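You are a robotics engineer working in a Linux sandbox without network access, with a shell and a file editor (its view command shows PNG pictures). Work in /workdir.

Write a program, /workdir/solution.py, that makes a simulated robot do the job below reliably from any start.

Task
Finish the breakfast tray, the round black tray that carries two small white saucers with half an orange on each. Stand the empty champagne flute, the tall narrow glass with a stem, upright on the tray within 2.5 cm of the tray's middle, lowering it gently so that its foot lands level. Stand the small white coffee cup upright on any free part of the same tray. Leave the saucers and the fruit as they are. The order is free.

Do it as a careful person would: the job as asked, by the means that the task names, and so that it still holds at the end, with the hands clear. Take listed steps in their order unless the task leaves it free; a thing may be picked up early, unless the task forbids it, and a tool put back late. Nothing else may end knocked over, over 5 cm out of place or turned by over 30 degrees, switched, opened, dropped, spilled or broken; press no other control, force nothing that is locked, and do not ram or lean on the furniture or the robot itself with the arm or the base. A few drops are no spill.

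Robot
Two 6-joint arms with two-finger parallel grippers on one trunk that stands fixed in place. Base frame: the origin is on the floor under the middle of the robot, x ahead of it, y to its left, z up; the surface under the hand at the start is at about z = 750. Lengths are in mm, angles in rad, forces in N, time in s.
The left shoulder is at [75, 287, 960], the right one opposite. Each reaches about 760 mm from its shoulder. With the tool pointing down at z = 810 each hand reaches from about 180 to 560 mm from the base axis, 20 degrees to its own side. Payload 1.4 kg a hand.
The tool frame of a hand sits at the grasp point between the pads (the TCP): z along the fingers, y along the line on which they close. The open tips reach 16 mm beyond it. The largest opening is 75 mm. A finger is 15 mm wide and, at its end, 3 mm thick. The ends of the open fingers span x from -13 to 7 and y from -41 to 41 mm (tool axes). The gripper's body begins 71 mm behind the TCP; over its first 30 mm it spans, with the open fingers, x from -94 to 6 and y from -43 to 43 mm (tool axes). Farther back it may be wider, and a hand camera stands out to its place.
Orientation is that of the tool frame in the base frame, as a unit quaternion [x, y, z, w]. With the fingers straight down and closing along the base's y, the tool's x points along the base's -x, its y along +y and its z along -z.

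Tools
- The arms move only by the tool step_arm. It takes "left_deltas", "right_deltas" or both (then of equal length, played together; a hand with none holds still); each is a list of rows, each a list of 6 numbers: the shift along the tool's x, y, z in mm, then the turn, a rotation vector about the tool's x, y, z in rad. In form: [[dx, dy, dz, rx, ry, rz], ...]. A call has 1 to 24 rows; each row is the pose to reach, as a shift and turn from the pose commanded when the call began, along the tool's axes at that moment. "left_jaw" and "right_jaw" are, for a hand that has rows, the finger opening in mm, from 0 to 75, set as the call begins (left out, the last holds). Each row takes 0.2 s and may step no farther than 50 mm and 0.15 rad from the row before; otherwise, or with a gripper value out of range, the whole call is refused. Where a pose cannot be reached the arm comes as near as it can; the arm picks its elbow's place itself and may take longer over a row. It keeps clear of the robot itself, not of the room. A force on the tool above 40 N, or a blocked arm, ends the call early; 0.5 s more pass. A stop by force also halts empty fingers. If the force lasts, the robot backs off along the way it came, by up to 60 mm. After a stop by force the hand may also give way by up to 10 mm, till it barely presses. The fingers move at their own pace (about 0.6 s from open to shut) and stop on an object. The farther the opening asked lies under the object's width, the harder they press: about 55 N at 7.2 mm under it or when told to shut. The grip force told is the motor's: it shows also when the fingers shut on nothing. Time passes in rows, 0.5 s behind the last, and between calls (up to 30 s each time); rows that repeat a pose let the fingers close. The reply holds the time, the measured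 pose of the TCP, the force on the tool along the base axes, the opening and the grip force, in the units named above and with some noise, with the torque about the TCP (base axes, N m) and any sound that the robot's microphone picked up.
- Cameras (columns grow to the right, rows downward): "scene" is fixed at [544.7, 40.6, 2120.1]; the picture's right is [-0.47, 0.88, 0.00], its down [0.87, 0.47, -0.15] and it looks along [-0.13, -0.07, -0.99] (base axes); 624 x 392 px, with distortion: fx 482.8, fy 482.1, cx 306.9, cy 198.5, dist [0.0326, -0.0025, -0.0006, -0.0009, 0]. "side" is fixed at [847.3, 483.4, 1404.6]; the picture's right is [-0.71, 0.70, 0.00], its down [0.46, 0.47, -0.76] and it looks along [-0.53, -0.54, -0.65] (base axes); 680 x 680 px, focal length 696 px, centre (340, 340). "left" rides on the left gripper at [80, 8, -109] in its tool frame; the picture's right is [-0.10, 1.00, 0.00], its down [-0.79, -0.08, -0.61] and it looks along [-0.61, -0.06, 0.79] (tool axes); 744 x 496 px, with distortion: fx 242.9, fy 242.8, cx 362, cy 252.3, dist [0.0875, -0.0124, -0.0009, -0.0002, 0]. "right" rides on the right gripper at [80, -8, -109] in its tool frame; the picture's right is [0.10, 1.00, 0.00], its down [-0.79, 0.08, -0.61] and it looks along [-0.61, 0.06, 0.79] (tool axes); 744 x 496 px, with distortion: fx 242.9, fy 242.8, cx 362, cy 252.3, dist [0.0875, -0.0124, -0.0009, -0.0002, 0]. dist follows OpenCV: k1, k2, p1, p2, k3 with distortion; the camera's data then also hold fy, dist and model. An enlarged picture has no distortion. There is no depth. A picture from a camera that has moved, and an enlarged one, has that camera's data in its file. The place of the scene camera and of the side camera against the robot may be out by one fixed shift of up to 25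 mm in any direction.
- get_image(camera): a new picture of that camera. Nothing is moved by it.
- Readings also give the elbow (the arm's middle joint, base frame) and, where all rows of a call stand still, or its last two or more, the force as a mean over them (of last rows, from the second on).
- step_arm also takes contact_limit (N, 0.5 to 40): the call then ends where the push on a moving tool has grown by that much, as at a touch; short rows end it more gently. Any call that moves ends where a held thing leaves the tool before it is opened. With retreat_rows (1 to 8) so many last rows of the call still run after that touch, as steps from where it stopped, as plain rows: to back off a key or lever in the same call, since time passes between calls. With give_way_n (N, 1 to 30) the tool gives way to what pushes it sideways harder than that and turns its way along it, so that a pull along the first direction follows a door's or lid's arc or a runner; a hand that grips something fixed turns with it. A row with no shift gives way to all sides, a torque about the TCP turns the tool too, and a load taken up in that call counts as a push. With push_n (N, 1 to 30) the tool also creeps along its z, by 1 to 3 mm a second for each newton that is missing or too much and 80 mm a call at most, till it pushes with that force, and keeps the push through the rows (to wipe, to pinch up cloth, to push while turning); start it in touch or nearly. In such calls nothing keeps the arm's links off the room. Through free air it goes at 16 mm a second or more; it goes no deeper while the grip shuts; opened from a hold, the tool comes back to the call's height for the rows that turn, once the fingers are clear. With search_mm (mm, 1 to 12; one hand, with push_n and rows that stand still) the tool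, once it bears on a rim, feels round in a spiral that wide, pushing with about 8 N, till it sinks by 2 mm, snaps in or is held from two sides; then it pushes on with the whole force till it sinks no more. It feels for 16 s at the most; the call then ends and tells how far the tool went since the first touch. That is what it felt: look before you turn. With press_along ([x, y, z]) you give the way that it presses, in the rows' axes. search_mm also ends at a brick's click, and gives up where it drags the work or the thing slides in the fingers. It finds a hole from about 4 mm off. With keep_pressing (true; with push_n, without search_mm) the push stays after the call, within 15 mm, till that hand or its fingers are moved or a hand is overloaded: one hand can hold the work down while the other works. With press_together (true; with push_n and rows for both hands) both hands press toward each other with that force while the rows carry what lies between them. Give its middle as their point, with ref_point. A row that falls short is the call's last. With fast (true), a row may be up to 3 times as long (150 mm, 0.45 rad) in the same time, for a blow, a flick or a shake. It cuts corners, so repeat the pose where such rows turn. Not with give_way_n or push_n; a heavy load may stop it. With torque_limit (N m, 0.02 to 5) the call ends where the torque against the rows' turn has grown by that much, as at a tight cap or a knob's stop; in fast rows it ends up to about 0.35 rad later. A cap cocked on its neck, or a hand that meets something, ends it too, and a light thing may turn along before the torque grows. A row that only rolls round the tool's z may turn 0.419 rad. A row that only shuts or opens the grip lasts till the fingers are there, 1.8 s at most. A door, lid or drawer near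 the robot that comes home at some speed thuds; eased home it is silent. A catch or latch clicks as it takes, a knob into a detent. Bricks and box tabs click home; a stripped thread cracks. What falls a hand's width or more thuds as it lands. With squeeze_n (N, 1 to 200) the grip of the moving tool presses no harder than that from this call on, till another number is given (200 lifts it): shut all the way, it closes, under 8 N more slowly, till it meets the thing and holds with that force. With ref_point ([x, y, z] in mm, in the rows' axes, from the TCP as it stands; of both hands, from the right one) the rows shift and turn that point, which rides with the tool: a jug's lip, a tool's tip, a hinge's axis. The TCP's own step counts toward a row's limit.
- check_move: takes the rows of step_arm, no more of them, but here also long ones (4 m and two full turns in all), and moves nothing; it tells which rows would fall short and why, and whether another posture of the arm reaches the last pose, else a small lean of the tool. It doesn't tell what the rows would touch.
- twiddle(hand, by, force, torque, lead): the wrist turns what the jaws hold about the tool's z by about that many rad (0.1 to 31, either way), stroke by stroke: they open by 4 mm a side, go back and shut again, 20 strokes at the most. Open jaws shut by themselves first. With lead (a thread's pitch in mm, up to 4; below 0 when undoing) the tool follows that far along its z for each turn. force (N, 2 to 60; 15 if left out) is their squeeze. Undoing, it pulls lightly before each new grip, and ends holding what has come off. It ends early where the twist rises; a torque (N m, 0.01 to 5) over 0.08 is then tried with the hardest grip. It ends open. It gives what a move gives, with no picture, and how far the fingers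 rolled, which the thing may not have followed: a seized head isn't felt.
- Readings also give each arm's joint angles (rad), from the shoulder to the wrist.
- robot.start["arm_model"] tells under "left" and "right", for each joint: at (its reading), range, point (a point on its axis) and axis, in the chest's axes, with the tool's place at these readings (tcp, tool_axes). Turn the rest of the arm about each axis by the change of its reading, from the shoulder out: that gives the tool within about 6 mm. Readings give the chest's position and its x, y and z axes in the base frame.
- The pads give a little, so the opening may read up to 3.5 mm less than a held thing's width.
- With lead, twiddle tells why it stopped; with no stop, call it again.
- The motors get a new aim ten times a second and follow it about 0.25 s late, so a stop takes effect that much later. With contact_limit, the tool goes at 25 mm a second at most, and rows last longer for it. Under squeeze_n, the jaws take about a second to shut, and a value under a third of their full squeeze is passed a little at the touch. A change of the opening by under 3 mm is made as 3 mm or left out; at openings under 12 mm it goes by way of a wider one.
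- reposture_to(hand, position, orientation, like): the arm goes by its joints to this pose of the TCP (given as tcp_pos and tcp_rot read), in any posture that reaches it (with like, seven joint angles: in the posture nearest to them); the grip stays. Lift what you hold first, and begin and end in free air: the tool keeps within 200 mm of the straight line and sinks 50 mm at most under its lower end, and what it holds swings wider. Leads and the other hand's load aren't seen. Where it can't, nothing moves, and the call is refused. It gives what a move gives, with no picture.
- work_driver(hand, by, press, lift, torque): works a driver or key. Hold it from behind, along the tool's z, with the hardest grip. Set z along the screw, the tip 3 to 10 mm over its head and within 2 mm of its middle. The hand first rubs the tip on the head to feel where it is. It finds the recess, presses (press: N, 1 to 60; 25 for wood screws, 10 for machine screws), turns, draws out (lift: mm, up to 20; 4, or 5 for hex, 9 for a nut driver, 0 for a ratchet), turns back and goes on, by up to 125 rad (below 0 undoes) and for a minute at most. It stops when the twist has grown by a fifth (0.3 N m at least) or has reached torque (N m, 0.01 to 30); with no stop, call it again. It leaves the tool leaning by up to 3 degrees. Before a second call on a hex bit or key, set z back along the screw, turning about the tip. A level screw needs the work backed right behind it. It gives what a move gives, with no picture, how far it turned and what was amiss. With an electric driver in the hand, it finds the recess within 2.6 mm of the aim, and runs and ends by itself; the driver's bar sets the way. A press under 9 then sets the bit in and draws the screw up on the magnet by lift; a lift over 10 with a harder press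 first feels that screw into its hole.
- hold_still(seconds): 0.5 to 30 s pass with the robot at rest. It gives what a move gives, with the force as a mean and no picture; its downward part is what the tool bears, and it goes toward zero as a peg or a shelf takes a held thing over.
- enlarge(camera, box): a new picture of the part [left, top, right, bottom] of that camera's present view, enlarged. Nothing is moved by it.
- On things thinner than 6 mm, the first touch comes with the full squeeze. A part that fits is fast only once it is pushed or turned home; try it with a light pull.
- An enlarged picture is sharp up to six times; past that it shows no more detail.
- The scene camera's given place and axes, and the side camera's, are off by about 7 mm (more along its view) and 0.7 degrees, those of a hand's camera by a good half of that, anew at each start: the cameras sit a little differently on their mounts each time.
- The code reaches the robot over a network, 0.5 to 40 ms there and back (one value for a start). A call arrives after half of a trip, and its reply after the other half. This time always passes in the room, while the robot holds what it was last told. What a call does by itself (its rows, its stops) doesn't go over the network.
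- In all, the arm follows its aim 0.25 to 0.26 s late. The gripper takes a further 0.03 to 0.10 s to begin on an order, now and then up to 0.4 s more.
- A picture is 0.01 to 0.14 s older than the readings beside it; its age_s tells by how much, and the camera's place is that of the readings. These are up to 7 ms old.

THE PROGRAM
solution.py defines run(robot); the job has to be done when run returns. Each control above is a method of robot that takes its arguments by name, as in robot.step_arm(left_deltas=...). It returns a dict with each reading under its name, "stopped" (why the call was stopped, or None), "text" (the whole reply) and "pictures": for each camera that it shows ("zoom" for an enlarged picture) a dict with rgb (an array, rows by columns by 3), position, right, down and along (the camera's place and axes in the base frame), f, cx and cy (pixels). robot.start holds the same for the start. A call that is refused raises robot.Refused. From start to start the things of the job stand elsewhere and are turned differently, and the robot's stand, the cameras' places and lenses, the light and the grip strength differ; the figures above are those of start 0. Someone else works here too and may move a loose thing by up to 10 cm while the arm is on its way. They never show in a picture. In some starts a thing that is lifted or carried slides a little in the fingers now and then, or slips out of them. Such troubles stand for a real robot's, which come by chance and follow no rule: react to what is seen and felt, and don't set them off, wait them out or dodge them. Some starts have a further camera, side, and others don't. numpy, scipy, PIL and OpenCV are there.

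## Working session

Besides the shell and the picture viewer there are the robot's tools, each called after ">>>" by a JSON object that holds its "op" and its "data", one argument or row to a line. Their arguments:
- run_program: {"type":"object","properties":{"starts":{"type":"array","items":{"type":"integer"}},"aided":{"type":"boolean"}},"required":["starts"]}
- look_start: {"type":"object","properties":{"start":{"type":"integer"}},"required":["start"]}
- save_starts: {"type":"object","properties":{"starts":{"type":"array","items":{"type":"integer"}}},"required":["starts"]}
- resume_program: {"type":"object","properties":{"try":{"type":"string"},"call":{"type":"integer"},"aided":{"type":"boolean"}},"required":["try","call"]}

Start 0 reads:
time_s: 0.0
left_tcp_pos: [260.4, 85.2, 987.9]
left_tcp_rot: [0.001, 1.0, 0.001, 0.003]
left_wrist_force: [0.7, 1.4, -0.4]
left_ft_torque: [0.01, 0.0, -0.01]
left_width: 74.9
left_finger_force: 0.0
left_joint angles: [0.724, 0.201, 0.0, 1.571, 1.367, 1.576, 0.721]
left_elbow: [115.0, 251.8, 1219.2]
right_tcp_pos: [338.0, -256.2, 987.9]
right_tcp_rot: [0.001, 1.0, 0.003, 0.001]
right_wrist_force: [0.2, -1.0, -0.4]
right_ft_torque: [0.0, 0.0, 0.02]
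right_width: 74.9
right_finger_force: 0.0
right_joint angles: [0.133, 0.201, 0.0, 1.573, 1.367, 1.564, 0.133]
right_elbow: [132.1, -290.0, 1219.1]
chest position: [-0.2, 0.0, 960.2]
chest axes: [[1.0, -0.0004, 0.0], [0.0004, 1.0, 0.0], [0.0, 0.0, 1.0]]
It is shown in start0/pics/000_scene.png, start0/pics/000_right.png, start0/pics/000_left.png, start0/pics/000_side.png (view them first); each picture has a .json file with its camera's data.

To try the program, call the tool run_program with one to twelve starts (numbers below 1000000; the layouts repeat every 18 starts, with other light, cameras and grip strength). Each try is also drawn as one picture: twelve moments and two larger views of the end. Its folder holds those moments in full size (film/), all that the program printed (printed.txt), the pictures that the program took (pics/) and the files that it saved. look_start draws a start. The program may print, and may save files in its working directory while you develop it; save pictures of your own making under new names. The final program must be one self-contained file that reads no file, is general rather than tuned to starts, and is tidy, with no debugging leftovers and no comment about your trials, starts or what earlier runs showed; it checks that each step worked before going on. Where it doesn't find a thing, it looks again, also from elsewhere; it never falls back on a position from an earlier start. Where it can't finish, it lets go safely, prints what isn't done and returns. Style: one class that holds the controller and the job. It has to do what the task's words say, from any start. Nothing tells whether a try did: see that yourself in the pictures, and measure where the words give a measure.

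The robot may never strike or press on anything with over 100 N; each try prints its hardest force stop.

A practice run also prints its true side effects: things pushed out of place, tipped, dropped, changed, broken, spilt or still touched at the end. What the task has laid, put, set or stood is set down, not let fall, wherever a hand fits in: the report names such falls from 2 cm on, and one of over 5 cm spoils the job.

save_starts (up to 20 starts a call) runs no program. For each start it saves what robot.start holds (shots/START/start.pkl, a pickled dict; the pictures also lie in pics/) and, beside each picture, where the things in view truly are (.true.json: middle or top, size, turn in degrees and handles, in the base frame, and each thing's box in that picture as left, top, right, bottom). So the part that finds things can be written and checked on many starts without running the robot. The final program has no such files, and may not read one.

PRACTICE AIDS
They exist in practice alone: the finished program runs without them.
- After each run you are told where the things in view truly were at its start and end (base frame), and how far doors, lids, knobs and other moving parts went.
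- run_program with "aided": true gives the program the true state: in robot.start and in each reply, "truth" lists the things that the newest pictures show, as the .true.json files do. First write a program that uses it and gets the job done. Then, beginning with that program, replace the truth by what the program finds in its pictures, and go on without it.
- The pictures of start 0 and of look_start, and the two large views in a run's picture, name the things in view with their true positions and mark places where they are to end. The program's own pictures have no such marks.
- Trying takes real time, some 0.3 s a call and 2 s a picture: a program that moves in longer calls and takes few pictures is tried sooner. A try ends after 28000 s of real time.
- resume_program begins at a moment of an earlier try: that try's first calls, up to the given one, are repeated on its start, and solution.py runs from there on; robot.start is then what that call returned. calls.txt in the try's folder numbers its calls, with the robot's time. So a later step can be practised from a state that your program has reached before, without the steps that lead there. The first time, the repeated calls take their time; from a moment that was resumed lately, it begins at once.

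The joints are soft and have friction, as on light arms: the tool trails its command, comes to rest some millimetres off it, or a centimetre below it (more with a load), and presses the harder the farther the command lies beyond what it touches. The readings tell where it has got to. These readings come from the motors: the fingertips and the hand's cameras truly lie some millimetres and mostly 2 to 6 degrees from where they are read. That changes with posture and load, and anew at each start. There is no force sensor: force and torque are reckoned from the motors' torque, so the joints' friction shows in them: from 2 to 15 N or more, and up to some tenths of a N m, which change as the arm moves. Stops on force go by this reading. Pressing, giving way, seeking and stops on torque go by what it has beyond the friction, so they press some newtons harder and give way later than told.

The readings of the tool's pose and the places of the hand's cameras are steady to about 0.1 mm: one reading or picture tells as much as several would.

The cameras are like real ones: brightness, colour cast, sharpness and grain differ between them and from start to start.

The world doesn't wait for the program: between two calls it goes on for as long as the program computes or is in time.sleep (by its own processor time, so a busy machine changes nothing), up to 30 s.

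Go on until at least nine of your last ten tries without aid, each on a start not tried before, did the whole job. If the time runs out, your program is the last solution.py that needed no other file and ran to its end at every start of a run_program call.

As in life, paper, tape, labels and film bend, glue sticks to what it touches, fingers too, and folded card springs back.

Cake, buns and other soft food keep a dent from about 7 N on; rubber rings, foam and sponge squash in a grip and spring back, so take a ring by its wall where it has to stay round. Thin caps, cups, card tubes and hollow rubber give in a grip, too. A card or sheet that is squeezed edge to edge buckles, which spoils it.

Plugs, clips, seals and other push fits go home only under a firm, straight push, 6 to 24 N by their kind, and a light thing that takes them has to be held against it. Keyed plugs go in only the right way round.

```bash
cd /workdir; ls -laR . | head -50; cat start0/pics/*.json; nproc; free -g; python3 -c "import cv2,scipy,numpy;print(cv2.__version__,scipy.__version__,numpy.__version__)"; pip list 2>/dev/null
```

```text
.:
total 16
drwxr-xr-x  4 agent agent 4096 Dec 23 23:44 .
drwxr-xr-x 22 root  root  4096 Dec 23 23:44 ..
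drwxr-xr-x  2 agent agent 4096 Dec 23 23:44 pics
drwxr-xr-x  3 agent agent 4096 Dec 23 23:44 start0

./pics:
total 8
drwxr-xr-x 2 agent agent 4096 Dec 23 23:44 .
drwxr-xr-x 4 agent agent 4096 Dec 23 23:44 ..

./start0:
total 12
drwxr-xr-x 3 agent agent 4096 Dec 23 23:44 .
drwxr-xr-x 4 agent agent 4096 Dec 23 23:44 ..
drwxr-xr-x 2 agent agent 4096 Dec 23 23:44 pics

./start0/pics:
total 2120
drwxr-xr-x 2 agent agent   4096 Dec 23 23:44 .
drwxr-xr-x 3 agent agent   4096 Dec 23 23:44 ..
-rw-r--r-- 1 agent agent    274 Jan  1  1970 000_left.json
-rw-r--r-- 1 agent agent 495437 Jan  1  1970 000_left.png
-rw-r--r-- 1 agent agent    274 Jan  1  1970 000_right.json
-rw-r--r-- 1 agent agent 531257 Jan  1  1970 000_right.png
-rw-r--r-- 1 agent agent    275 Jan  1  1970 000_scene.json
-rw-r--r-- 1 agent agent 368106 Jan  1  1970 000_scene.png
-rw-r--r-- 1 agent agent    193 Jan  1  1970 000_side.json
-rw-r--r-- 1 agent agent 746922 Jan  1  1970 000_side.png
{"position": [179.5, 92.8, 1097.0], "right": [0.1007, 0.9949, 0.0029], "down": [0.7835, -0.0811, 0.6162], "along": [0.6133, -0.0597, -0.7876], "f": 242.9, "cx": 362.0, "cy": 252.3, "fy": 242.8, "dist": [0.0875, -0.0124, -0.0009, -0.0002, 0], "model": "radial", "age_s": 0.1}{"position": [257.8, -265.2, 1097.0], "right": [-0.0957, 0.9954, 0.008], "down": [0.7862, 0.0707, 0.614], "along": [0.6106, 0.0651, -0.7893], "f": 242.9, "cx": 362.0, "cy": 252.3, "fy": 242.8, "dist": [0.0875, -0.0124, -0.0009, -0.0002, 0], "model": "radial", "age_s": 0.12}{"position": [544.7, 40.6, 2120.1], "right": [-0.4717, 0.8818, 0.0], "down": [0.8724, 0.4667, -0.1457], "along": [-0.1285, -0.0687, -0.9893], "f": 482.8, "cx": 306.9, "cy": 198.5, "fy": 482.1, "dist": [0.0326, -0.0025, -0.0006, -0.0009, 0], "model": "radial", "age_s": 0.094}{"position": [847.3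, 483.4, 1404.6], "right": [-0.7102, 0.704, 0.0], "down": [0.461, 0.465, -0.7558], "along": [-0.5321, -0.5368, -0.6548], "f": 696.5, "cx": 340.0, "cy": 340.0, "age_s": 0.109}2
               total        used        free      shared  buff/cache   available
Mem:               3           0           3           0           0           3
Swap:              0           0           0
4.12.0 1.16.1 2.3.5
```

View /workdir/start0/pics/000_scene.png

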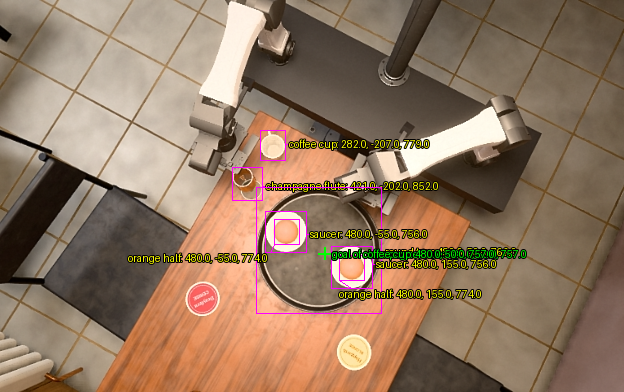

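View /workdir/start0/pics/000_side.png

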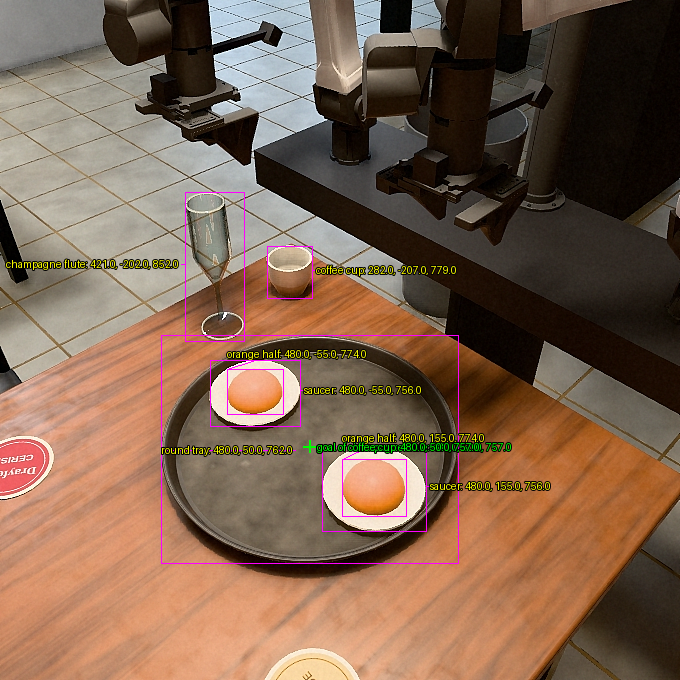

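View /workdir/start0/pics/000_left.png

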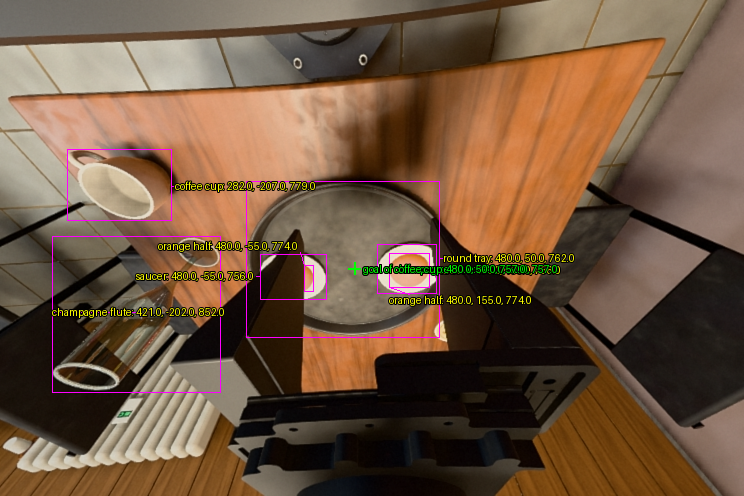

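View /workdir/start0/pics/000_right.png

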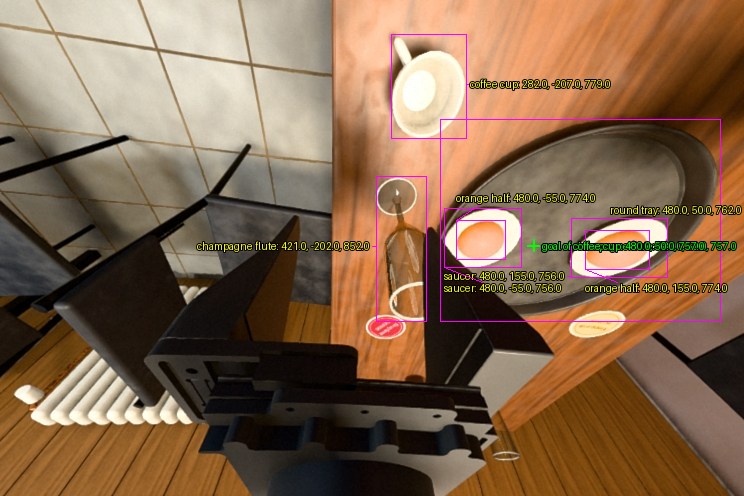

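>>> {"op": "save_starts", "data": {
  "starts": [0,1,2,3,4,5,6,7,8,9,10,11,12,13,14,15,16,17,18,19]
}}

```text
shots/0: start.pkl, pics/000_scene.true.json, pics/000_right.true.json, pics/000_left.true.json, pics/000_side.true.json
shots/1: start.pkl, pics/000_scene.true.json, pics/000_right.true.json, pics/000_left.true.json, pics/000_side.true.json
shots/2: start.pkl, pics/000_scene.true.json, pics/000_right.true.json, pics/000_left.true.json, pics/000_side.true.json
shots/3: start.pkl, pics/000_scene.true.json, pics/000_right.true.json, pics/000_left.true.json, pics/000_side.true.json
shots/4: start.pkl, pics/000_scene.true.json, pics/000_right.true.json, pics/000_left.true.json, pics/000_side.true.json
shots/5: start.pkl, pics/000_scene.true.json, pics/000_right.true.json, pics/000_left.true.json, pics/000_side.true.json
shots/6: start.pkl, pics/000_scene.true.json, pics/000_right.true.json, pics/000_left.true.json, pics/000_side.true.json
shots/7: start.pkl, pics/000_scene.true.json, pics/000_right.true.json, pics/000_left.true.json, pics/000_side.true.json
shots/8: start.pkl, pics/000_scene.true.json, pics/000_right.true.json, pics/000_left.true.json, pics/000_side.true.json
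shots/9: start.pkl, pics/000_scene.true.json, pics/000_right.true.json, pics/000_left.true.json, pics/000_side.true.json
shots/10: start.pkl, pics/000_scene.true.json, pics/000_right.true.json, pics/000_left.true.json, pics/000_side.true.json
shots/11: start.pkl, pics/000_scene.true.json, pics/000_right.true.json, pics/000_left.true.json, pics/000_side.true.json
shots/12: start.pkl, pics/000_scene.true.json, pics/000_right.true.json, pics/000_left.true.json, pics/000_side.true.json
shots/13: start.pkl, pics/000_scene.true.json, pics/000_right.true.json, pics/000_left.true.json, pics/000_side.true.json
shots/14: start.pkl, pics/000_scene.true.json, pics/000_right.true.json, pics/000_left.true.json, pics/000_side.true.json
shots/15: start.pkl, pics/000_scene.true.json, pics/000_right.true.json, pics/000_left.true.json, pics/000_side.true.json
shots/16: start.pkl, pics/000_scene.true.json, pics/000_right.true.json, pics/000_left.true.json, pics/000_side.true.json
shots/17: start.pkl, pics/000_scene.true.json, pics/000_right.true.json, pics/000_left.true.json, pics/000_side.true.json
shots/18: start.pkl, pics/000_scene.true.json, pics/000_right.true.json, pics/000_left.true.json, pics/000_side.true.json
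shots/19: start.pkl, pics/000_scene.true.json, pics/000_right.true.json, pics/000_left.true.json, pics/000_side.true.json
```

```bash
cd /workdir; ls shots/0 shots/0/pics; cat shots/0/pics/000_scene.true.json; echo; python3 -c "
import pickle,numpy as np
s=pickle.load(open('shots/0/start.pkl','rb'))
for k,v in s.items():
    if k=='pictures':
        for c,p in v.items():
            print(c,{a:(b.shape if a=='rgb' else b) for a,b in p.items()})
    else: print(k,repr(v))
"
```

```text
shots/0:
pics
start.pkl

shots/0/pics:
000_left.json
000_left.png
000_left.true.json
000_right.json
000_right.png
000_right.true.json
000_scene.json
000_scene.png
000_scene.true.json
000_side.json
000_side.png
000_side.true.json
{"time_s": 0.0, "things": [{"name": "champagne flute", "centre": [421.0, -202.0, 852.0], "size": [62.0, 62.0, 205.0], "yaw": -179.0, "tilt": 0, "foot_top_z": [750.0, 955.0], "box": [232, 167, 262, 200]}, {"name": "round tray", "centre": [480.0, 50.0, 762.0], "size": [350.0, 350.0, 24.0], "yaw": 180.0, "tilt": 0, "foot_top_z": [750.0, 774.0], "box": [256, 187, 381, 313]}, {"name": "coffee cup", "centre": [282.0, -207.0, 779.0], "size": [90.0, 65.0, 58.0], "yaw": -138.0, "tilt": 0, "foot_top_z": [750.0, 808.0], "box": [260, 130, 285, 160]}, {"name": "orange half", "centre": [480.0, 155.0, 774.0], "size": [72.0, 72.0, 32.0], "yaw": 180.0, "tilt": 0, "foot_top_z": [758.0, 790.0], "box": [339, 255, 364, 280]}, {"name": "saucer", "centre": [480.0, 155.0, 756.0], "size": [100.0, 95.0, 4.0], "yaw": 180.0, "tilt": 0, "foot_top_z": [754.0, 758.0], "box": [331, 246, 372, 288]}, {"name": "orange half", "centre": [480.0, -55.0, 774.0], "size": [72.0, 72.0, 32.0], "yaw": 180.0, "tilt": 0, "foot_top_z": [758.0, 790.0], "box": [274, 219, 299, 244]}, {"name": "saucer", "centre":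 [480.0, -55.0, 756.0], "size": [100.0, 95.0, 4.0], "yaw": 180.0, "tilt": 0, "foot_top_z": [754.0, 758.0], "box": [265, 211, 306, 252]}]}
stopped None
text 'time_s: 0.0\nleft_tcp_pos: [260.4, 85.2, 987.9]\nleft_tcp_rot: [0.001, 1.0, 0.001, 0.003]\nleft_wrist_force: [0.7, 1.4, -0.4]\nleft_ft_torque: [0.01, 0.0, -0.01]\nleft_width: 74.9\nleft_finger_force: 0.0\nleft_joint angles: [0.724, 0.201, 0.0, 1.571, 1.367, 1.576, 0.721]\nleft_elbow: [115.0, 251.8, 1219.2]\nright_tcp_pos: [338.0, -256.2, 987.9]\nright_tcp_rot: [0.001, 1.0, 0.003, 0.001]\nright_wrist_force: [0.2, -1.0, -0.4]\nright_ft_torque: [0.0, 0.0, 0.02]\nright_width: 74.9\nright_finger_force: 0.0\nright_joint angles: [0.133, 0.201, 0.0, 1.573, 1.367, 1.564, 0.133]\nright_elbow: [132.1, -290.0, 1219.1]\nchest position: [-0.2, 0.0, 960.2]\nchest axes: [[1.0, -0.0004, 0.0], [0.0004, 1.0, 0.0], [0.0, 0.0, 1.0]]'
time_s 0.0
left_tcp_pos [260.4, 85.2, 987.9]
left_tcp_rot [0.001, 1.0, 0.001, 0.003]
left_wrist_force [0.7, 1.4, -0.4]
left_ft_torque [0.01, 0.0, -0.01]
left_width 74.9
left_finger_force 0.0
left_joint angles [0.724, 0.201, 0.0, 1.571, 1.367, 1.576, 0.721]
left_elbow [115.0, 251.8, 1219.2]
right_tcp_pos [338.0, -256.2, 987.9]
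right_tcp_rot [0.001, 1.0, 0.003, 0.001]
right_wrist_force [0.2, -1.0, -0.4]
right_ft_torque [0.0, 0.0, 0.02]
right_width 74.9
right_finger_force 0.0
right_joint angles [0.133, 0.201, 0.0, 1.573, 1.367, 1.564, 0.133]
right_elbow [132.1, -290.0, 1219.1]
chest position [-0.2, 0.0, 960.2]
chest axes [[1.0, -0.0004, 0.0], [0.0004, 1.0, 0.0], [0.0, 0.0, 1.0]]
scene {'position': array([ 544.7,   40.6, 2120.1]), 'right': array([-0.4717,  0.8818,  0.    ]), 'down': array([ 0.8724,  0.4667, -0.1457]), 'along': array([-0.1285, -0.0687, -0.9893]), 'f': 482.8, 'cx': 306.9, 'cy': 198.5, 'fy': 482.1, 'dist': array([ 0.0326, -0.0025, -0.0006, -0.0009,  0.    ]), 'model': 'radial', 'age_s': 0.094, 'rgb': (392, 624, 3)}
right {'position': array([ 257.8, -265.2, 1097. ]), 'right': array([-0.0957,  0.9954,  0.008 ]), 'down': array([0.7862, 0.0707, 0.614 ]), 'along': array([ 0.6106,  0.0651, -0.7893]), 'f': 242.9, 'cx': 362.0, 'cy': 252.3, 'fy': 242.8, 'dist': array([ 0.0875, -0.0124, -0.0009, -0.0002,  0.    ]), 'model': 'radial', 'age_s': 0.12, 'rgb': (496, 744, 3)}
left {'position': array([ 179.5,   92.8, 1097. ]), 'right': array([0.1007, 0.9949, 0.0029]), 'down': array([ 0.7835, -0.0811,  0.6162]), 'along': array([ 0.6133, -0.0597, -0.7876]), 'f': 242.9, 'cx': 362.0, 'cy': 252.3, 'fy': 242.8, 'dist': array([ 0.0875, -0.0124, -0.0009, -0.0002,  0.    ]), 'model': 'radial', 'age_s': 0.1, 'rgb': (496, 744, 3)}
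side {'position': array([ 847.3,  483.4, 1404.6]), 'right': array([-0.7102,  0.704 ,  0.    ]), 'down': array([ 0.461 ,  0.465 , -0.7558]), 'along': array([-0.5321, -0.5368, -0.6548]), 'f': 696.5, 'cx': 340.0, 'cy': 340.0, 'age_s': 0.109, 'rgb': (680, 680, 3)}
arm_model {'left': {'at': [0.72344, 0.20106, 0.0, 1.57115, 1.36712, 1.57551, 0.72134], 'range': [[-2.58309, 3.01942], [-1.53589, 2.05949], [0.0, 0.0], [0.03491, 3.05433], [-1.53589, 1.53589], [0.03491, 3.10669], [-2.05949, 2.05949]], 'point': [[60.0, 300.0, -40.9], [75.0, 286.7, 0.0], [75.0, 286.7, 0.0], [114.5, 251.8, 258.7], [303.4, 85.0, 268.4], [333.2, 58.7, 194.5], [303.7, 85.0, 159.1]], 'axis': [[0.0, 0.0, -1.0], [0.662, 0.7495, 0.0], [0.0, 0.0, 0.0], [0.662, 0.7495, 0.0], [0.662, 0.7495, 0.0], [0.7495, -0.662, 0.0021], [-0.0047, -0.0022, 1.0]], 'slides': [False, False, False, False, False, False, False], 'tcp': [260.3, 85.3, 27.9], 'tool_axes': [[-1.0, 0.0021, -0.0047], [0.0021, 1.0, 0.0022], [0.0047, 0.0022, -1.0]]}, 'right': {'at': [0.13212, 0.20054, 0.0, 1.57272, 1.36624, 1.56329, 0.13265], 'range': [[-2.58309, 3.01942], [-1.53589, 2.05949], [0.0, 0.0], [0.03491, 3.05433], [-1.53589, 1.53589], [0.03491, 3.10669], [-2.05949, 2.05949]], 'point': [[60.0, -300.0, -40.9], [79.8, -297.3, 0.0], [79.8, -297.3, 0.0], [131.9, -290.4, 258.7], [381.8, -257.2, 268.2], [421.1, -252.0, 194.3], [382.0, -256.9, 158.9]], 'axis': [[0.0, 0.0, 1.0], [-0.1317, 0.9913, 0.0], [0.0, 0.0, 0.0], [-0.1317, 0.9913, 0.0], [-0.1317, 0.9913, 0.0], [-0.9913, -0.1317, -0.0021], [0.0011, 0.0076, -1.0]], 'slides': [False, False, False, False, False, False, False], 'tcp': [338.2, -255.9, 27.9], 'tool_axes': [[-1.0, 0.0006, -0.0011], [0.0006, 1.0, 0.0076], [0.0011, 0.0076, -1.0]]}}
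```

```bash
cd /workdir; cat > summ.py <<'E'
import pickle,numpy as np,json,glob,sys
from PIL import Image
for i in map(int,sys.argv[1:]):
    s=pickle.load(open(f'shots/{i}/start.pkl','rb'))
    th={}
    for f in glob.glob(f'shots/{i}/pics/*.true.json'):
        for t in json.load(open(f))['things']:
            th[(t['name'],tuple(t['centre']))]=t
    print('==',i,list(s['pictures']),s['left_tcp_pos'],s['right_tcp_pos'],s['chest position'],s['chest axes'][0],s['pictures']['scene']['position'],s['pictures']['scene']['rgb'].shape,s['pictures']['scene']['f'],s['pictures']['left']['f'],s['pictures']['left']['rgb'].shape)
    for k in sorted(th):
        t=th[k]
        if t['name']!='orange half':print('   ',t['name'],t['centre'],t['size'],t['yaw'],t['foot_top_z'])
E
python3 summ.py $(seq 0 19)
python3 -c "
from PIL import Image
for n,r in enumerate([range(0,9),range(9,18)]):
    W=Image.new('RGB',(624*3,392*3))
    for k,i in enumerate(r):
        W.paste(Image.open(f'shots/{i}/pics/000_scene.png'),(624*(k%3),392*(k//3)))
    W.save(f'pics/m{n}.png')
"
```

```text
== 0 ['scene', 'right', 'left', 'side'] [260.4, 85.2, 987.9] [338.0, -256.2, 987.9] [-0.2, 0.0, 960.2] [1.0, -0.0004, 0.0] [ 544.7   40.6 2120.1] (392, 624, 3) 482.8 242.9 (496, 744, 3)
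    champagne flute [421.0, -202.0, 852.0] [62.0, 62.0, 205.0] -179.0 [750.0, 955.0]
    coffee cup [282.0, -207.0, 779.0] [90.0, 65.0, 58.0] -138.0 [750.0, 808.0]
    round tray [480.0, 50.0, 762.0] [350.0, 350.0, 24.0] 180.0 [750.0, 774.0]
    saucer [480.0, -55.0, 756.0] [100.0, 95.0, 4.0] 180.0 [754.0, 758.0]
    saucer [480.0, 155.0, 756.0] [100.0, 95.0, 4.0] 180.0 [754.0, 758.0]
== 1 ['scene', 'right', 'left', 'side'] [309.2, 122.2, 988.5] [267.4, -460.4, 985.7] [0.1, 0.0, 959.9] [1.0, -0.0004, 0.0] [ 381.5 -260.7 1852.9] (392, 624, 3) 524.2 242.9 (496, 744, 3)
    champagne flute [444.0, -128.0, 852.0] [62.0, 62.0, 205.0] -136.0 [750.0, 955.0]
    coffee cup [336.0, -140.0, 779.0] [90.0, 65.0, 58.0] -95.0 [750.0, 808.0]
    round tray [480.0, 150.0, 762.0] [350.0, 350.0, 24.0] 180.0 [750.0, 774.0]
    saucer [480.0, 45.0, 756.0] [100.0, 95.0, 4.0] 180.0 [754.0, 758.0]
    saucer [480.0, 255.0, 756.0] [100.0, 95.0, 4.0] 180.0 [754.0, 758.0]
== 2 ['scene', 'right', 'left', 'side'] [261.8, 79.8, 988.1] [297.9, -150.2, 988.5] [0.1, 0.1, 960.0] [1.0, -0.0004, 0.0] [ 614.1 -126.5 2119.6] (392, 624, 3) 524.2 242.9 (496, 744, 3)
    champagne flute [589.0, -154.0, 852.0] [62.0, 62.0, 205.0] 140.0 [750.0, 955.0]
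    coffee cup [339.0, -198.0, 779.0] [90.0, 65.0, 58.0] 153.0 [750.0, 808.0]
    round tray [530.0, 100.0, 762.0] [350.0, 350.0, 24.0] 180.0 [750.0, 774.0]
    saucer [530.0, -5.0, 756.0] [100.0, 95.0, 4.0] 180.0 [754.0, 758.0]
    saucer [530.0, 205.0, 756.0] [100.0, 95.0, 4.0] 180.0 [754.0, 758.0]
== 3 ['scene', 'right', 'left', 'side'] [311.3, 117.6, 988.6] [248.2, -477.5, 987.3] [-0.2, 0.2, 960.0] [1.0, -0.0004, 0.0] [ 358.9  -19.3 1880.3] (392, 624, 3) 303.9 242.9 (496, 744, 3)
    champagne flute [449.0, -163.0, 852.0] [62.0, 62.0, 205.0] -155.0 [750.0, 955.0]
    coffee cup [255.0, -172.0, 779.0] [90.0, 65.0, 58.0] -41.0 [750.0, 808.0]
    round tray [480.0, 100.0, 762.0] [350.0, 350.0, 24.0] 180.0 [750.0, 774.0]
    saucer [480.0, -5.0, 756.0] [100.0, 95.0, 4.0] 180.0 [754.0, 758.0]
    saucer [480.0, 205.0, 756.0] [100.0, 95.0, 4.0] 180.0 [754.0, 758.0]
== 4 ['scene', 'right', 'left', 'side'] [248.3, 111.0, 1019.2] [259.9, -466.6, 986.2] [0.2, 0.1, 960.2] [1.0, -0.0004, 0.0] [ 318.5 -371.6 1846.2] (392, 624, 3) 524.2 242.9 (496, 744, 3)
    champagne flute [389.0, -207.0, 852.0] [62.0, 62.0, 205.0] -18.0 [750.0, 955.0]
    coffee cup [235.0, -26.0, 779.0] [90.0, 65.0, 58.0] -75.0 [750.0, 808.0]
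    round tray [480.0, 100.0, 762.0] [350.0, 350.0, 24.0] 180.0 [750.0, 774.0]
    saucer [480.0, -5.0, 756.0] [100.0, 95.0, 4.0] 180.0 [754.0, 758.0]
    saucer [480.0, 205.0, 756.0] [100.0, 95.0, 4.0] 180.0 [754.0, 758.0]
== 5 ['scene', 'right', 'left', 'side'] [263.3, 76.0, 988.1] [293.4, -156.7, 987.8] [-0.1, 0.0, 959.9] [1.0, -0.0004, 0.0] [ 609. -271. 1711.] (392, 624, 3) 524.2 242.9 (496, 744, 3)
    champagne flute [579.0, -162.0, 852.0] [62.0, 62.0, 205.0] -158.0 [750.0, 955.0]
    coffee cup [416.0, -214.0, 779.0] [90.0, 65.0, 58.0] -151.0 [750.0, 808.0]
    round tray [530.0, 100.0, 762.0] [350.0, 350.0, 24.0] 180.0 [750.0, 774.0]
    saucer [530.0, -5.0, 756.0] [100.0, 95.0, 4.0] 180.0 [754.0, 758.0]
    saucer [530.0, 205.0, 756.0] [100.0, 95.0, 4.0] 180.0 [754.0, 758.0]
== 6 ['scene', 'right', 'left', 'side'] [265.7, 65.7, 988.2] [226.9, -498.6, 986.9] [-0.3, -0.1, 959.9] [1.0, -0.0004, 0.0] [ 498.3 -439.  1817.7] (392, 624, 3) 524.2 242.9 (496, 744, 3)
    champagne flute [454.0, -235.0, 852.0] [62.0, 62.0, 205.0] -36.0 [750.0, 955.0]
    coffee cup [293.0, -225.0, 779.0] [90.0, 65.0, 58.0] -161.0 [750.0, 808.0]
    round tray [530.0, 50.0, 762.0] [350.0, 350.0, 24.0] 180.0 [750.0, 774.0]
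    saucer [530.0, -55.0, 756.0] [100.0, 95.0, 4.0] 180.0 [754.0, 758.0]
    saucer [530.0, 155.0, 756.0] [100.0, 95.0, 4.0] 180.0 [754.0, 758.0]
== 7 ['scene', 'right', 'left', 'side'] [308.6, 124.3, 988.2] [246.0, -482.8, 987.2] [-0.1, 0.0, 960.0] [1.0, -0.0004, 0.0] [ 383.4 -229.8 1863. ] (392, 624, 3) 524.2 242.9 (496, 744, 3)
    champagne flute [525.0, -214.0, 852.0] [62.0, 62.0, 205.0] -83.0 [750.0, 955.0]
    coffee cup [355.0, -173.0, 779.0] [90.0, 65.0, 58.0] 155.0 [750.0, 808.0]
    round tray [530.0, 100.0, 762.0] [350.0, 350.0, 24.0] 180.0 [750.0, 774.0]
    saucer [530.0, -5.0, 756.0] [100.0, 95.0, 4.0] 180.0 [754.0, 758.0]
    saucer [530.0, 205.0, 756.0] [100.0, 95.0, 4.0] 180.0 [754.0, 758.0]
== 8 ['scene', 'right', 'left', 'side'] [265.0, 69.4, 987.5] [330.7, -214.7, 987.8] [0.2, 0.2, 960.1] [1.0, -0.0004, 0.0] [ 570.8 -188.3 1760.3] (392, 624, 3) 481.4 242.9 (496, 744, 3)
    champagne flute [617.0, -267.0, 852.0] [62.0, 62.0, 205.0] 177.0 [750.0, 955.0]
    coffee cup [455.0, -256.0, 779.0] [90.0, 65.0, 58.0] 139.0 [750.0, 808.0]
    round tray [580.0, 50.0, 762.0] [350.0, 350.0, 24.0] 180.0 [750.0, 774.0]
    saucer [580.0, -55.0, 756.0] [100.0, 95.0, 4.0] 180.0 [754.0, 758.0]
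    saucer [580.0, 155.0, 756.0] [100.0, 95.0, 4.0] 180.0 [754.0, 758.0]
== 9 ['scene', 'right', 'left', 'side'] [300.4, 147.7, 1021.4] [254.4, -469.7, 985.7] [0.0, -0.1, 960.1] [1.0, -0.0004, 0.0] [  68.9  -50.9 1801.4] (392, 624, 3) 524.2 242.9 (496, 744, 3)
    champagne flute [398.0, -185.0, 852.0] [62.0, 62.0, 205.0] -16.0 [750.0, 955.0]
    coffee cup [349.0, -100.0, 779.0] [90.0, 65.0, 58.0] 180.0 [750.0, 808.0]
    round tray [530.0, 100.0, 762.0] [350.0, 350.0, 24.0] 180.0 [750.0, 774.0]
    saucer [530.0, -5.0, 756.0] [100.0, 95.0, 4.0] 180.0 [754.0, 758.0]
    saucer [530.0, 205.0, 756.0] [100.0, 95.0, 4.0] 180.0 [754.0, 758.0]
== 10 ['scene', 'right', 'left', 'side'] [312.6, 120.2, 987.9] [337.4, -206.4, 988.3] [-0.1, -0.0, 960.0] [1.0, -0.0004, 0.0] [ 326.2   -6.2 1785.9] (392, 624, 3) 421.6 242.9 (496, 744, 3)
    champagne flute [593.0, -133.0, 852.0] [62.0, 62.0, 205.0] -48.0 [750.0, 955.0]
    coffee cup [378.0, -202.0, 779.0] [90.0, 65.0, 58.0] 47.0 [750.0, 808.0]
    round tray [530.0, 100.0, 762.0] [350.0, 350.0, 24.0] 180.0 [750.0, 774.0]
    saucer [530.0, -5.0, 756.0] [100.0, 95.0, 4.0] 180.0 [754.0, 758.0]
    saucer [530.0, 205.0, 756.0] [100.0, 95.0, 4.0] 180.0 [754.0, 758.0]
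== 11 ['scene', 'right', 'left', 'side'] [260.2, 83.0, 1024.7] [239.9, -486.9, 986.1] [-0.0, 0.0, 960.1] [1.0, -0.0004, 0.0] [ 705.6  -47.4 1827.2] (392, 624, 3) 411.8 242.9 (496, 744, 3)
    champagne flute [683.0, -214.0, 852.0] [62.0, 62.0, 205.0] -126.0 [750.0, 955.0]
    coffee cup [349.0, -181.0, 779.0] [90.0, 65.0, 58.0] -103.0 [750.0, 808.0]
    round tray [580.0, 50.0, 762.0] [350.0, 350.0, 24.0] 180.0 [750.0, 774.0]
    saucer [580.0, -55.0, 756.0] [100.0, 95.0, 4.0] 180.0 [754.0, 758.0]
    saucer [580.0, 155.0, 756.0] [100.0, 95.0, 4.0] 180.0 [754.0, 758.0]
== 12 ['scene', 'right', 'left', 'side'] [288.8, 162.0, 987.7] [266.7, -461.3, 985.6] [-0.1, -0.0, 959.9] [1.0, -0.0004, 0.0] [ 512.8   -7.8 1869.6] (392, 624, 3) 524.2 242.9 (496, 744, 3)
    champagne flute [600.0, -123.0, 852.0] [62.0, 62.0, 205.0] 178.0 [750.0, 955.0]
    coffee cup [450.0, -140.0, 779.0] [90.0, 65.0, 58.0] -164.0 [750.0, 808.0]
    round tray [580.0, 150.0, 762.0] [350.0, 350.0, 24.0] 180.0 [750.0, 774.0]
    saucer [580.0, 45.0, 756.0] [100.0, 95.0, 4.0] 180.0 [754.0, 758.0]
    saucer [580.0, 255.0, 756.0] [100.0, 95.0, 4.0] 180.0 [754.0, 758.0]
== 13 ['scene', 'right', 'left', 'side'] [263.6, 68.6, 988.2] [250.9, -477.0, 989.6] [0.1, 0.1, 960.0] [1.0, -0.0004, 0.0] [ 709.6  -53.2 1805.2] (392, 624, 3) 450.2 242.9 (496, 744, 3)
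    champagne flute [602.0, -168.0, 852.0] [62.0, 62.0, 205.0] 100.0 [750.0, 955.0]
    coffee cup [434.0, -179.0, 779.0] [90.0, 65.0, 58.0] 178.0 [750.0, 808.0]
    round tray [530.0, 100.0, 762.0] [350.0, 350.0, 24.0] 180.0 [750.0, 774.0]
    saucer [530.0, -5.0, 756.0] [100.0, 95.0, 4.0] 180.0 [754.0, 758.0]
    saucer [530.0, 205.0, 756.0] [100.0, 95.0, 4.0] 180.0 [754.0, 758.0]
== 14 ['scene', 'right', 'left', 'side'] [264.2, 72.3, 988.1] [229.5, -496.1, 1014.7] [-0.2, 0.2, 960.0] [1.0, -0.0004, 0.0] [ 495.  -440.6 1816.4] (392, 624, 3) 524.2 242.9 (496, 744, 3)
    champagne flute [492.0, -225.0, 852.0] [62.0, 62.0, 205.0] 135.0 [750.0, 955.0]
    coffee cup [375.0, -242.0, 779.0] [90.0, 65.0, 58.0] 129.0 [750.0, 808.0]
    round tray [580.0, 50.0, 762.0] [350.0, 350.0, 24.0] 180.0 [750.0, 774.0]
    saucer [580.0, -55.0, 756.0] [100.0, 95.0, 4.0] 180.0 [754.0, 758.0]
    saucer [580.0, 155.0, 756.0] [100.0, 95.0, 4.0] 180.0 [754.0, 758.0]
== 15 ['scene', 'right', 'left', 'side'] [306.5, 134.0, 988.0] [250.1, -477.0, 987.1] [0.1, -0.0, 959.9] [1.0, -0.0004, 0.0] [ 564.  -250.5 1831.2] (392, 624, 3) 524.2 242.9 (496, 744, 3)
    champagne flute [497.0, -132.0, 852.0] [62.0, 62.0, 205.0] 122.0 [750.0, 955.0]
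    coffee cup [302.0, -198.0, 779.0] [90.0, 65.0, 58.0] -115.0 [750.0, 808.0]
    round tray [480.0, 100.0, 762.0] [350.0, 350.0, 24.0] 180.0 [750.0, 774.0]
    saucer [480.0, -5.0, 756.0] [100.0, 95.0, 4.0] 180.0 [754.0, 758.0]
    saucer [480.0, 205.0, 756.0] [100.0, 95.0, 4.0] 180.0 [754.0, 758.0]
== 16 ['scene', 'right', 'left', 'side'] [264.6, 73.4, 988.0] [226.2, -504.3, 987.1] [-0.1, -0.1, 960.0] [1.0, -0.0004, 0.0] [ 486.1 -378.4 1839.2] (392, 624, 3) 524.2 242.9 (496, 744, 3)
    champagne flute [506.0, -260.0, 852.0] [62.0, 62.0, 205.0] 154.0 [750.0, 955.0]
    coffee cup [303.0, -232.0, 779.0] [90.0, 65.0, 58.0] 23.0 [750.0, 808.0]
    round tray [530.0, 50.0, 762.0] [350.0, 350.0, 24.0] 180.0 [750.0, 774.0]
    saucer [530.0, -55.0, 756.0] [100.0, 95.0, 4.0] 180.0 [754.0, 758.0]
    saucer [530.0, 155.0, 756.0] [100.0, 95.0, 4.0] 180.0 [754.0, 758.0]
== 17 ['scene', 'right', 'left', 'side'] [272.3, 27.1, 989.1] [222.6, -505.9, 986.2] [0.1, 0.1, 960.0] [1.0, -0.0004, 0.0] [ 594.  -375.5 1813.5] (392, 624, 3) 524.2 242.9 (496, 744, 3)
    champagne flute [517.0, -238.0, 852.0] [62.0, 62.0, 205.0] 1.0 [750.0, 955.0]
    coffee cup [245.0, -255.0, 779.0] [90.0, 65.0, 58.0] 165.0 [750.0, 808.0]
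    round tray [480.0, 50.0, 762.0] [350.0, 350.0, 24.0] 180.0 [750.0, 774.0]
    saucer [480.0, -55.0, 756.0] [100.0, 95.0, 4.0] 180.0 [754.0, 758.0]
    saucer [480.0, 155.0, 756.0] [100.0, 95.0, 4.0] 180.0 [754.0, 758.0]
== 18 ['scene', 'right', 'left', 'side'] [261.5, 74.4, 988.4] [325.0, -222.6, 988.0] [-0.0, 0.1, 960.1] [1.0, -0.0004, 0.0] [ 623.2  -70.2 2104.8] (392, 624, 3) 524.2 242.9 (496, 744, 3)
    champagne flute [421.0, -202.0, 852.0] [62.0, 62.0, 205.0] -179.0 [750.0, 955.0]
    coffee cup [282.0, -207.0, 779.0] [90.0, 65.0, 58.0] -138.0 [750.0, 808.0]
    round tray [480.0, 50.0, 762.0] [350.0, 350.0, 24.0] 180.0 [750.0, 774.0]
    saucer [480.0, -55.0, 756.0] [100.0, 95.0, 4.0] 180.0 [754.0, 758.0]
    saucer [480.0, 155.0, 756.0] [100.0, 95.0, 4.0] 180.0 [754.0, 758.0]
== 19 ['scene', 'right', 'left', 'side'] [292.1, 161.4, 987.8] [265.5, -457.1, 1006.5] [-0.0, 0.1, 960.0] [1.0, -0.0004, 0.0] [ 480.3 -299.3 1835.5] (392, 624, 3) 524.2 242.9 (496, 744, 3)
    champagne flute [444.0, -128.0, 852.0] [62.0, 62.0, 205.0] -136.0 [750.0, 955.0]
    coffee cup [336.0, -140.0, 779.0] [90.0, 65.0, 58.0] -95.0 [750.0, 808.0]
    round tray [480.0, 150.0, 762.0] [350.0, 350.0, 24.0] 180.0 [750.0, 774.0]
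    saucer [480.0, 45.0, 756.0] [100.0, 95.0, 4.0] 180.0 [754.0, 758.0]
    saucer [480.0, 255.0, 756.0] [100.0, 95.0, 4.0] 180.0 [754.0, 758.0]
```

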